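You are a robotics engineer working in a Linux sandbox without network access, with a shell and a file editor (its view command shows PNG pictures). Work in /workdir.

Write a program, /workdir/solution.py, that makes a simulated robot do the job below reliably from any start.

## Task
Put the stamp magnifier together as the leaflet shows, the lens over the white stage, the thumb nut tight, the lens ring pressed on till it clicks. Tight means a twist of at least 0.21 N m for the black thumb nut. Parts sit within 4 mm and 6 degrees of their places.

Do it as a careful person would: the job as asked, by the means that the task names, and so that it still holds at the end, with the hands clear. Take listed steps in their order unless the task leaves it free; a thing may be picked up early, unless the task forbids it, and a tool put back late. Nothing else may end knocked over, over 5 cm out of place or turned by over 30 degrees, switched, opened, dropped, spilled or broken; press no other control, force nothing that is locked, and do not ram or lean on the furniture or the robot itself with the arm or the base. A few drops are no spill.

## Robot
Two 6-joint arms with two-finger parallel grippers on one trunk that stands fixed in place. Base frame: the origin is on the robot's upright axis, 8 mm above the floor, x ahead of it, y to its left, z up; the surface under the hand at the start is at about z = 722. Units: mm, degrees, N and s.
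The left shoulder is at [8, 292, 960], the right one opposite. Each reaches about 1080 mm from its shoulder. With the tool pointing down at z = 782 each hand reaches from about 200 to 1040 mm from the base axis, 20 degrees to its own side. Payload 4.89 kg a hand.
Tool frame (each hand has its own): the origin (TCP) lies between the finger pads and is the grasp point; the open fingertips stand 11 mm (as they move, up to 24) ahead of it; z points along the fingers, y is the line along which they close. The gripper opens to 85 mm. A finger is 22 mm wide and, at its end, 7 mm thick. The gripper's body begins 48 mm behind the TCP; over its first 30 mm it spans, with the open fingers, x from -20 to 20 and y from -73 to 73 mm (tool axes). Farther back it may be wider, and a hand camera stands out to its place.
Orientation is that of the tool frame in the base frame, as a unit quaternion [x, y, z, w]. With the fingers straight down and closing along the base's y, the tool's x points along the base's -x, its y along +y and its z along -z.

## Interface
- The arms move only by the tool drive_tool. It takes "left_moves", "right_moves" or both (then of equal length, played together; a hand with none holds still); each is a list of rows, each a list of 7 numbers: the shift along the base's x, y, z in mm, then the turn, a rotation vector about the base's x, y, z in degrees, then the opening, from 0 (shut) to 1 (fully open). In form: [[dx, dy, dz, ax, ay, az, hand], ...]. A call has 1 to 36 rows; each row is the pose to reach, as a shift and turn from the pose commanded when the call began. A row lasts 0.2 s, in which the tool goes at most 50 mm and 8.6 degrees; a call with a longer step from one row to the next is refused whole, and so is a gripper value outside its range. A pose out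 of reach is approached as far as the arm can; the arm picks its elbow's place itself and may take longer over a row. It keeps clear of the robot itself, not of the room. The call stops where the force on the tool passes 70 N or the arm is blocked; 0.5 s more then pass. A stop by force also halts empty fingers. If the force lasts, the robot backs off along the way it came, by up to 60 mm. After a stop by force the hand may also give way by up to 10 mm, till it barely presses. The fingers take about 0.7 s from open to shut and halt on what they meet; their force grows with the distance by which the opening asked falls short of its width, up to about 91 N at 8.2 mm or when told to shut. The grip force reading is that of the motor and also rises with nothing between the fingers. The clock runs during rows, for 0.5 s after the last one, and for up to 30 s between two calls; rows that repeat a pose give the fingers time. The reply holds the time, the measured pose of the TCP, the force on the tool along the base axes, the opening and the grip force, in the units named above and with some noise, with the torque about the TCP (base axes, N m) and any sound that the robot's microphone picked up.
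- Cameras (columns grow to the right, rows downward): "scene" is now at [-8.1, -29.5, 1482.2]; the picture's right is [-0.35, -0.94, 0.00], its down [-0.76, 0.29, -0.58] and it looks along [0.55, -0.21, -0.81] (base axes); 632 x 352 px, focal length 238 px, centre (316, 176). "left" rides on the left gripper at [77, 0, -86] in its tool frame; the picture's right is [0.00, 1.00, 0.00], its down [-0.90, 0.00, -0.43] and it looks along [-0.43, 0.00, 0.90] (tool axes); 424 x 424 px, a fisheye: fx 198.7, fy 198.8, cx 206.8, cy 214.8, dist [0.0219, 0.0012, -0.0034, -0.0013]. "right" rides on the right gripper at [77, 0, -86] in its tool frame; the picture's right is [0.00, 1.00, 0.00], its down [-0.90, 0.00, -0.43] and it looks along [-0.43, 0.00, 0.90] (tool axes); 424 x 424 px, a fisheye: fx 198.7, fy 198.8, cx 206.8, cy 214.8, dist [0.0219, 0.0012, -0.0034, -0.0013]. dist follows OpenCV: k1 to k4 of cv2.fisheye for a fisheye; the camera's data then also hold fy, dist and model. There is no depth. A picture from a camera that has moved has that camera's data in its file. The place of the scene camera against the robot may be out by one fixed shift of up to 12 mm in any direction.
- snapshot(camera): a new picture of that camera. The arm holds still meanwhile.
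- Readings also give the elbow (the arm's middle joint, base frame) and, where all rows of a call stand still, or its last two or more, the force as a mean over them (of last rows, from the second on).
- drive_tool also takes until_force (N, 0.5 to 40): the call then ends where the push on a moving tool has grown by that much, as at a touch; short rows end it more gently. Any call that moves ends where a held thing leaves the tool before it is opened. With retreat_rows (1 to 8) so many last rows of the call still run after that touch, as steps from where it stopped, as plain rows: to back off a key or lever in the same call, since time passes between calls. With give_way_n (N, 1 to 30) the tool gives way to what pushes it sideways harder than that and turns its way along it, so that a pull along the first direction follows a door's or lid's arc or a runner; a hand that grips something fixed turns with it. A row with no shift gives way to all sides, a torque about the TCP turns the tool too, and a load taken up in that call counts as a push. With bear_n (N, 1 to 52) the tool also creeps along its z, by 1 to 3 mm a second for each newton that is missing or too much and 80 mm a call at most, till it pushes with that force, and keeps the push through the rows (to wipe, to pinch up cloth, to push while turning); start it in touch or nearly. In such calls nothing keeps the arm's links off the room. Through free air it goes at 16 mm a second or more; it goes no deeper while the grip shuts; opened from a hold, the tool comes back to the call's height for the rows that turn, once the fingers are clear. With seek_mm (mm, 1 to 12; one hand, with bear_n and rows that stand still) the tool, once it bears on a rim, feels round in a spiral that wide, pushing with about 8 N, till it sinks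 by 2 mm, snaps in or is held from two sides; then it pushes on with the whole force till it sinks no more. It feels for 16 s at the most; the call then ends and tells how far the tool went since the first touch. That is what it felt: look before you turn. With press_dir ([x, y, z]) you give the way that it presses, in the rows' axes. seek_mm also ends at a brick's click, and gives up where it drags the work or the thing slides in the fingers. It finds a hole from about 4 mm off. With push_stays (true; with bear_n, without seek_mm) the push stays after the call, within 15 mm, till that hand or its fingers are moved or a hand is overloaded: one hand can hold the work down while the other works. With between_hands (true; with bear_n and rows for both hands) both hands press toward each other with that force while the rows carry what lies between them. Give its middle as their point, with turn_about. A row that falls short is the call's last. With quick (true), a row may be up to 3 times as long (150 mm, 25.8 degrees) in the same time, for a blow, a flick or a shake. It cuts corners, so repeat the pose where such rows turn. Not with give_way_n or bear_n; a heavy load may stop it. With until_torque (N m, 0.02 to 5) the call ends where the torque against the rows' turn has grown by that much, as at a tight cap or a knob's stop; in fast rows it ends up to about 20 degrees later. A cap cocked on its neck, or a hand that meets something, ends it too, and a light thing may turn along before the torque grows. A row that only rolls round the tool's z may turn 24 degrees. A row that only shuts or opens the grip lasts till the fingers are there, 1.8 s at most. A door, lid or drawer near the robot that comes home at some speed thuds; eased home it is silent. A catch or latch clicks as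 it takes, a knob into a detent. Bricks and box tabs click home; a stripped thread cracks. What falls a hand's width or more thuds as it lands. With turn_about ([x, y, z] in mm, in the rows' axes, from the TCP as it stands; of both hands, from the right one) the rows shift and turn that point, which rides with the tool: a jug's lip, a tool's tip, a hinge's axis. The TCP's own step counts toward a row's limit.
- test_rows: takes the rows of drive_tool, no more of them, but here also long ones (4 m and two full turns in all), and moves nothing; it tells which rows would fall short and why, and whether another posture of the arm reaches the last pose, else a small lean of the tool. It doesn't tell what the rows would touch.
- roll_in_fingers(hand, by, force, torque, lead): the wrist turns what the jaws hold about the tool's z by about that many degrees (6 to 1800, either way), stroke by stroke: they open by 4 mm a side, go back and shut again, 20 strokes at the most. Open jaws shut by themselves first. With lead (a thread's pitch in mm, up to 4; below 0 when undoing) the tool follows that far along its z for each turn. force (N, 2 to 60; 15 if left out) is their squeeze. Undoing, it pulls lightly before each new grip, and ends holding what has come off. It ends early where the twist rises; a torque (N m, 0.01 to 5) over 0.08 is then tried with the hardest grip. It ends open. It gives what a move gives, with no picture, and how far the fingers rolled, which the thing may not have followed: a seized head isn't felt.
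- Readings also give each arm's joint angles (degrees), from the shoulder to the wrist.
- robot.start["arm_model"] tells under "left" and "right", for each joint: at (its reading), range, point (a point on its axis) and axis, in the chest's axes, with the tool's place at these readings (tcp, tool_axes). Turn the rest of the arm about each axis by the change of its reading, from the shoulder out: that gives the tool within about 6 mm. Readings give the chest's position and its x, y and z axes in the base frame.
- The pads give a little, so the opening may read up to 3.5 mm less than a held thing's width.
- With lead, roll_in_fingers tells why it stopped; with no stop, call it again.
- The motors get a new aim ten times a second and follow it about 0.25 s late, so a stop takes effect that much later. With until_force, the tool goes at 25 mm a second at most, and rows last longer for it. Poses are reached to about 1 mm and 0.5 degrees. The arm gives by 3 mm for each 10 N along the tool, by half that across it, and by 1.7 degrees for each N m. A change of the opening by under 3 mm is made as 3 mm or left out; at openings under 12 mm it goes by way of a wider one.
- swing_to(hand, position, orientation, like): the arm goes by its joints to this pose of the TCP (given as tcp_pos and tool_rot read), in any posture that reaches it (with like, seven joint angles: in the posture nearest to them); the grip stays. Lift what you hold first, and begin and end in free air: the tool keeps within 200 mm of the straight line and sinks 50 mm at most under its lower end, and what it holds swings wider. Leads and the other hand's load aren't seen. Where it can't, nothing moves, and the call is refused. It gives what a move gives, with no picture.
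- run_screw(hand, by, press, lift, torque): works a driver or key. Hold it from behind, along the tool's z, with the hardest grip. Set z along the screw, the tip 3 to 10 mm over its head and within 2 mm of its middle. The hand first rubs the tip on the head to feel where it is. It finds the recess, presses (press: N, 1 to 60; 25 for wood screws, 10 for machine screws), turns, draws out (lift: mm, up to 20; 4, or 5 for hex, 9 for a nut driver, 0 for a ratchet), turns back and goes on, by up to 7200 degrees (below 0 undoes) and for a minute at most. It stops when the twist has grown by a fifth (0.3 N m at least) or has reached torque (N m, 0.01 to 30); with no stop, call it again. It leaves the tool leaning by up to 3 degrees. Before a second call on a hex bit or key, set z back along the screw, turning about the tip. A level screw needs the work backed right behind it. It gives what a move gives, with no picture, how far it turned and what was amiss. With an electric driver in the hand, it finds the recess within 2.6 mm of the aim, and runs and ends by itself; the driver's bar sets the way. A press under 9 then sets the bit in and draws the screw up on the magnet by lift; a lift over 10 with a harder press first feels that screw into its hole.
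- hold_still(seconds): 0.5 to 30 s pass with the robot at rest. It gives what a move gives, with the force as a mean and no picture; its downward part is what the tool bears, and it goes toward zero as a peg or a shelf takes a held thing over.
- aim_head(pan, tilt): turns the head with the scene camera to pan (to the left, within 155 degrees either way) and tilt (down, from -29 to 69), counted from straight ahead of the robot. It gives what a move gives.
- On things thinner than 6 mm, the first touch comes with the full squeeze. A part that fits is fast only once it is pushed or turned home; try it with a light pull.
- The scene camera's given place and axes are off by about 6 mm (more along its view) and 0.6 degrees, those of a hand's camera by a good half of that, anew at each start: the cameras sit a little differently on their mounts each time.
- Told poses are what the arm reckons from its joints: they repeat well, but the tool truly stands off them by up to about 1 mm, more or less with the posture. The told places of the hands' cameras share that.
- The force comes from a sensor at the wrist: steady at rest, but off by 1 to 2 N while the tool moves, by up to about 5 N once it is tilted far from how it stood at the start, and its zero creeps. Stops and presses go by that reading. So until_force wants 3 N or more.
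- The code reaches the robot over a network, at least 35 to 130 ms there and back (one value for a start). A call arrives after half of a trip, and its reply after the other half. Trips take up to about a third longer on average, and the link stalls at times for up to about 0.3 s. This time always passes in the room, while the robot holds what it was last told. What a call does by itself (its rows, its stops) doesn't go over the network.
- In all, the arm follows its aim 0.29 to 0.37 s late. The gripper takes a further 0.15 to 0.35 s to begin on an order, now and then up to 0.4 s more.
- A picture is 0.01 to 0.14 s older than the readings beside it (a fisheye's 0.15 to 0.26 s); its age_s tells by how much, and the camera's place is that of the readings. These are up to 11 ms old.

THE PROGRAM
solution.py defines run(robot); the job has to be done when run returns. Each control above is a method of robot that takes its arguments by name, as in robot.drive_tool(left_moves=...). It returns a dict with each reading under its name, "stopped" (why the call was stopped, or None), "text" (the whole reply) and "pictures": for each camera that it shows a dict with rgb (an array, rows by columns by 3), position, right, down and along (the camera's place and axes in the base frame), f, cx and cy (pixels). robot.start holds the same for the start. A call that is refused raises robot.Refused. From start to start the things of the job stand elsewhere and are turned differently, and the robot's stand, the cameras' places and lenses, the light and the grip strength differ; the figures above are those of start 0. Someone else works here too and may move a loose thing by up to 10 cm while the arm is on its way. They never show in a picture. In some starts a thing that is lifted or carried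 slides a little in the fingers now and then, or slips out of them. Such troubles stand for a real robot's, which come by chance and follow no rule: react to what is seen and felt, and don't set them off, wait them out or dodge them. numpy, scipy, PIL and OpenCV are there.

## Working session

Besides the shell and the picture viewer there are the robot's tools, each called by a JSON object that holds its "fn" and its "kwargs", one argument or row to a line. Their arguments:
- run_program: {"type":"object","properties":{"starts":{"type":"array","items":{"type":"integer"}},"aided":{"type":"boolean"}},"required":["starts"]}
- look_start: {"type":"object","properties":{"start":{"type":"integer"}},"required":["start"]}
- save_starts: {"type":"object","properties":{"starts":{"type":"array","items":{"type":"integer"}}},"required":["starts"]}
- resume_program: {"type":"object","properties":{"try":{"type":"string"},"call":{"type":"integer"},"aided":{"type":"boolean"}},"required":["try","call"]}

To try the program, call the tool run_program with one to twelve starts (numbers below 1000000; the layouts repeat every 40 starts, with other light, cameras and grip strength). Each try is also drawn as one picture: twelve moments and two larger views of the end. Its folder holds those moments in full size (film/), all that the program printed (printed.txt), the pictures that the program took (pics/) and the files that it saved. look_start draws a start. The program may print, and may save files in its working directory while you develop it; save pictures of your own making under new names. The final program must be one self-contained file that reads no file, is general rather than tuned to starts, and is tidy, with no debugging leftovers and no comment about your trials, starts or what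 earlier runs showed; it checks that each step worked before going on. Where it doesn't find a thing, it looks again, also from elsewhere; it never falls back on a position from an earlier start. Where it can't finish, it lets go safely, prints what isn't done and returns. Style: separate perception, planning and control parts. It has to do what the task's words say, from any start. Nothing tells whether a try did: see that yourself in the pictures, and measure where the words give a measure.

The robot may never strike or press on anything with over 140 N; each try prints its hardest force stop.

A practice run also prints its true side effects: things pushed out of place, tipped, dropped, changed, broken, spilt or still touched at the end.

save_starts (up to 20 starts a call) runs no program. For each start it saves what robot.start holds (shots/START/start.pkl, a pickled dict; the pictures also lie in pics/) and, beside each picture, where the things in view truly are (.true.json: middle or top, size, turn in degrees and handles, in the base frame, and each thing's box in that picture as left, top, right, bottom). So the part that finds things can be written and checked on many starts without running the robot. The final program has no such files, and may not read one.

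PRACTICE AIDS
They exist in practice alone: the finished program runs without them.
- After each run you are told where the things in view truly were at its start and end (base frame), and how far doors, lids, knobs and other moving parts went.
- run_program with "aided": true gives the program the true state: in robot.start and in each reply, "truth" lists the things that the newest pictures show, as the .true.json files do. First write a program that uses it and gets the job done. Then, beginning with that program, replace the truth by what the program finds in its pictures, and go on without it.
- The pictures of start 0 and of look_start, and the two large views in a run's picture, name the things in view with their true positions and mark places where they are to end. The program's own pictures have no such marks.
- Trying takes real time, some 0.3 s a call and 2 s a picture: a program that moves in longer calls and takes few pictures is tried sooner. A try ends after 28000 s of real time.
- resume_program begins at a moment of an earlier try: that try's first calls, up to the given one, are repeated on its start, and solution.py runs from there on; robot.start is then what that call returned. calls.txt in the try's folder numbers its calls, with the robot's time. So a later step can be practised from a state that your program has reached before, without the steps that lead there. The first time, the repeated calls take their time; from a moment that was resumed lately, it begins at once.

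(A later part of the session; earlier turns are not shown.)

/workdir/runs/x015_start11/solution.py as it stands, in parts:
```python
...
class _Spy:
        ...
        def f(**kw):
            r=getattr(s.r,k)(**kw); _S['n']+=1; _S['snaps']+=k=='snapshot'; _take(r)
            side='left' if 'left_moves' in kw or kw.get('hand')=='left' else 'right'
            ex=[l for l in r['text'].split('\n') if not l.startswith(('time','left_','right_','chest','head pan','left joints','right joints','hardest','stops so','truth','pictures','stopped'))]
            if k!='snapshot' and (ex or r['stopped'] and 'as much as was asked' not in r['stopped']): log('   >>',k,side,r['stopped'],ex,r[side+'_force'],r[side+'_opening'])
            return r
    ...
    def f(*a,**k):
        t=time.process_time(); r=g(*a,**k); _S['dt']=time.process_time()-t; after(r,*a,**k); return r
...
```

```bash
cd /workdir; cmp dev/sol.py solution.py && cp solution.py dev/final_025.py; ls runs/025_start41; python3 - <<'E'
import glob,numpy as np,cv2
from PIL import Image
ims=[]
for s in [41,47,48,74,58,53,54,50,51,65,73,77]:
    F=sorted(glob.glob(f'runs/025_start{s}/pics/*.png'),key=lambda f:int(f.split('/')[-1].split('_')[0]))
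    a=np.array(Image.open(F[-1]).convert('RGB'))[140:320,130:330]
    a=cv2.resize(((a/255.)**.75*255).astype(np.uint8),(400,360),interpolation=cv2.INTER_CUBIC)
    cv2.putText(a,str(s),(4,20),0,.7,(255,255,0),2); ims.append(a)
Image.fromarray(np.vstack([np.hstack(ims[i:i+4]) for i in (0,4,8)])).save('pics/final025.png')
E
grep -c roll_in runs/025_start*/calls.txt
```

```text
calls.txt
film
film.png
pics
printed.txt
solution.py
runs/025_start41/calls.txt:6
runs/025_start47/calls.txt:4
runs/025_start48/calls.txt:4
runs/025_start50/calls.txt:4
runs/025_start51/calls.txt:4
runs/025_start53/calls.txt:4
runs/025_start54/calls.txt:4
runs/025_start58/calls.txt:4
runs/025_start65/calls.txt:3
runs/025_start73/calls.txt:3
runs/025_start74/calls.txt:4
runs/025_start77/calls.txt:4
```

View /workdir/pics/final025.png

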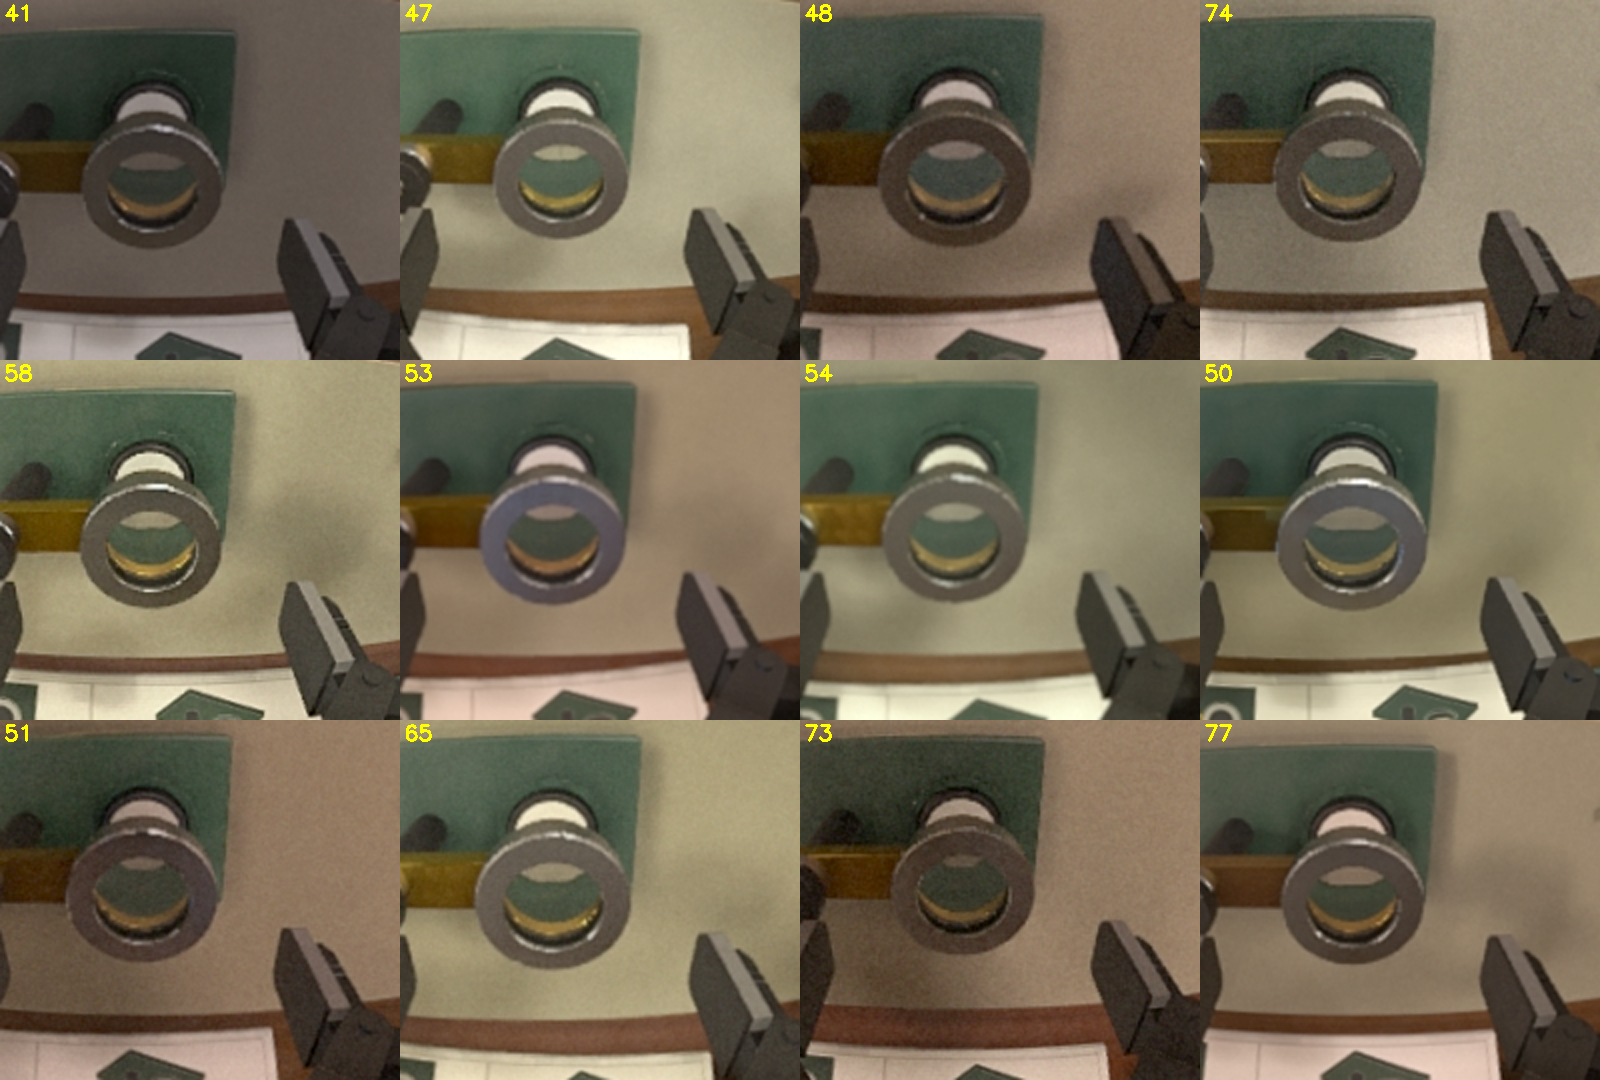

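```bash
cd /workdir && python3 - <<'E'
import glob,numpy as np,cv2
from PIL import Image
ims=[]
for s in [41,47,48,74,58,53,54,50,51,65,73,77]:
    F=sorted(glob.glob(f'runs/025_start{s}/pics/*.png'),key=lambda f:int(f.split('/')[-1].split('_')[0]))
    C=open(f'runs/025_start{s}/calls.txt').read().splitlines()
    k=max(i for i,l in enumerate(C) if 'roll_in' in l); n=sum('snapshot' in l for l in C[k:])
    a=np.array(Image.open(F[-n+1]).convert('RGB'))[185:275,160:260]
    a=cv2.resize(((a/255.)**.55*255).astype(np.uint8),(330,297),interpolation=cv2.INTER_CUBIC)
    cv2.putText(a,str(s),(4,20),0,.7,(255,255,0),2); ims.append(a)
Image.fromarray(np.vstack([np.hstack(ims[i:i+4]) for i in (0,4,8)])).save('pics/nut025.png')
E
```

```text
(no output)
```

View /workdir/pics/nut025.png

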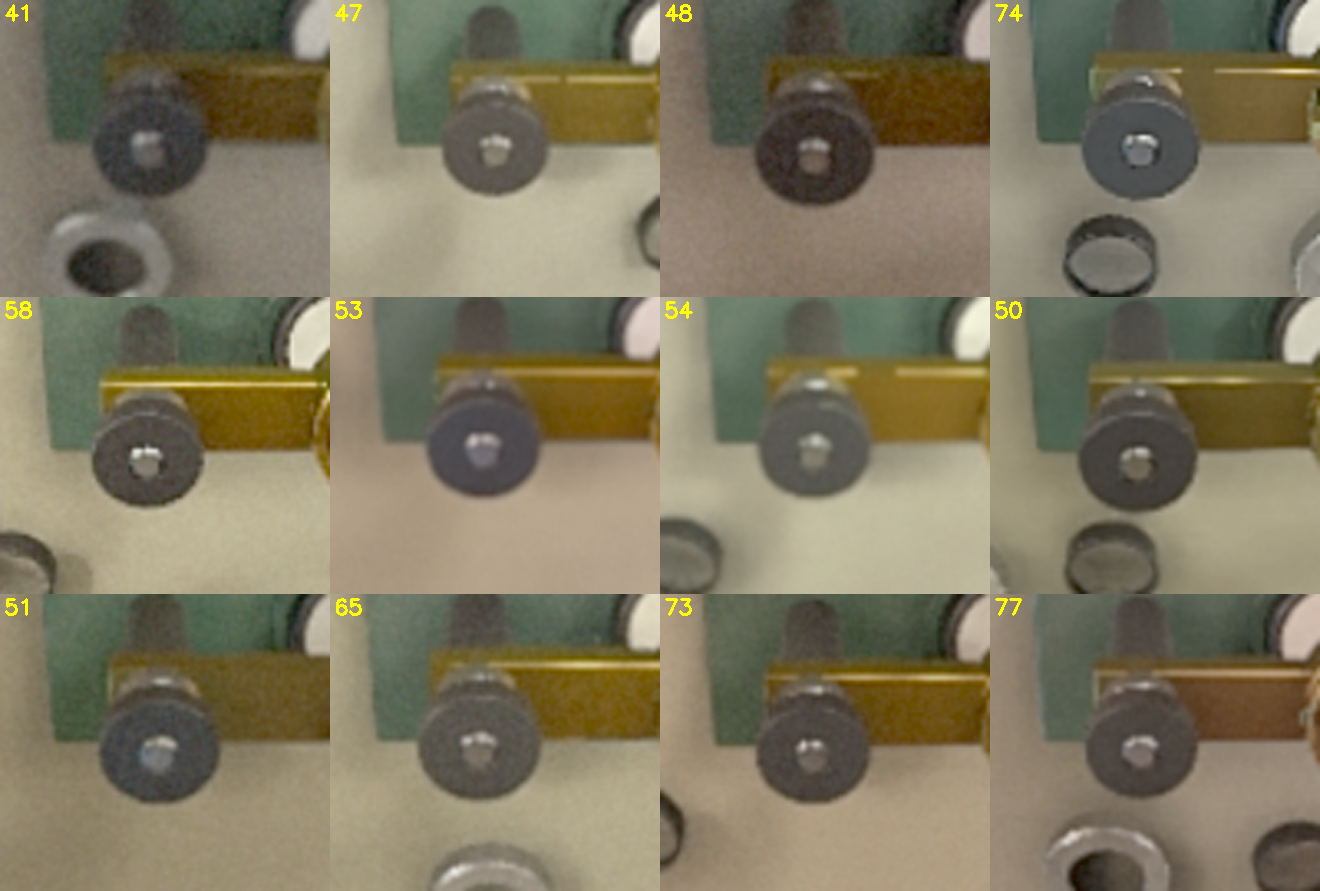

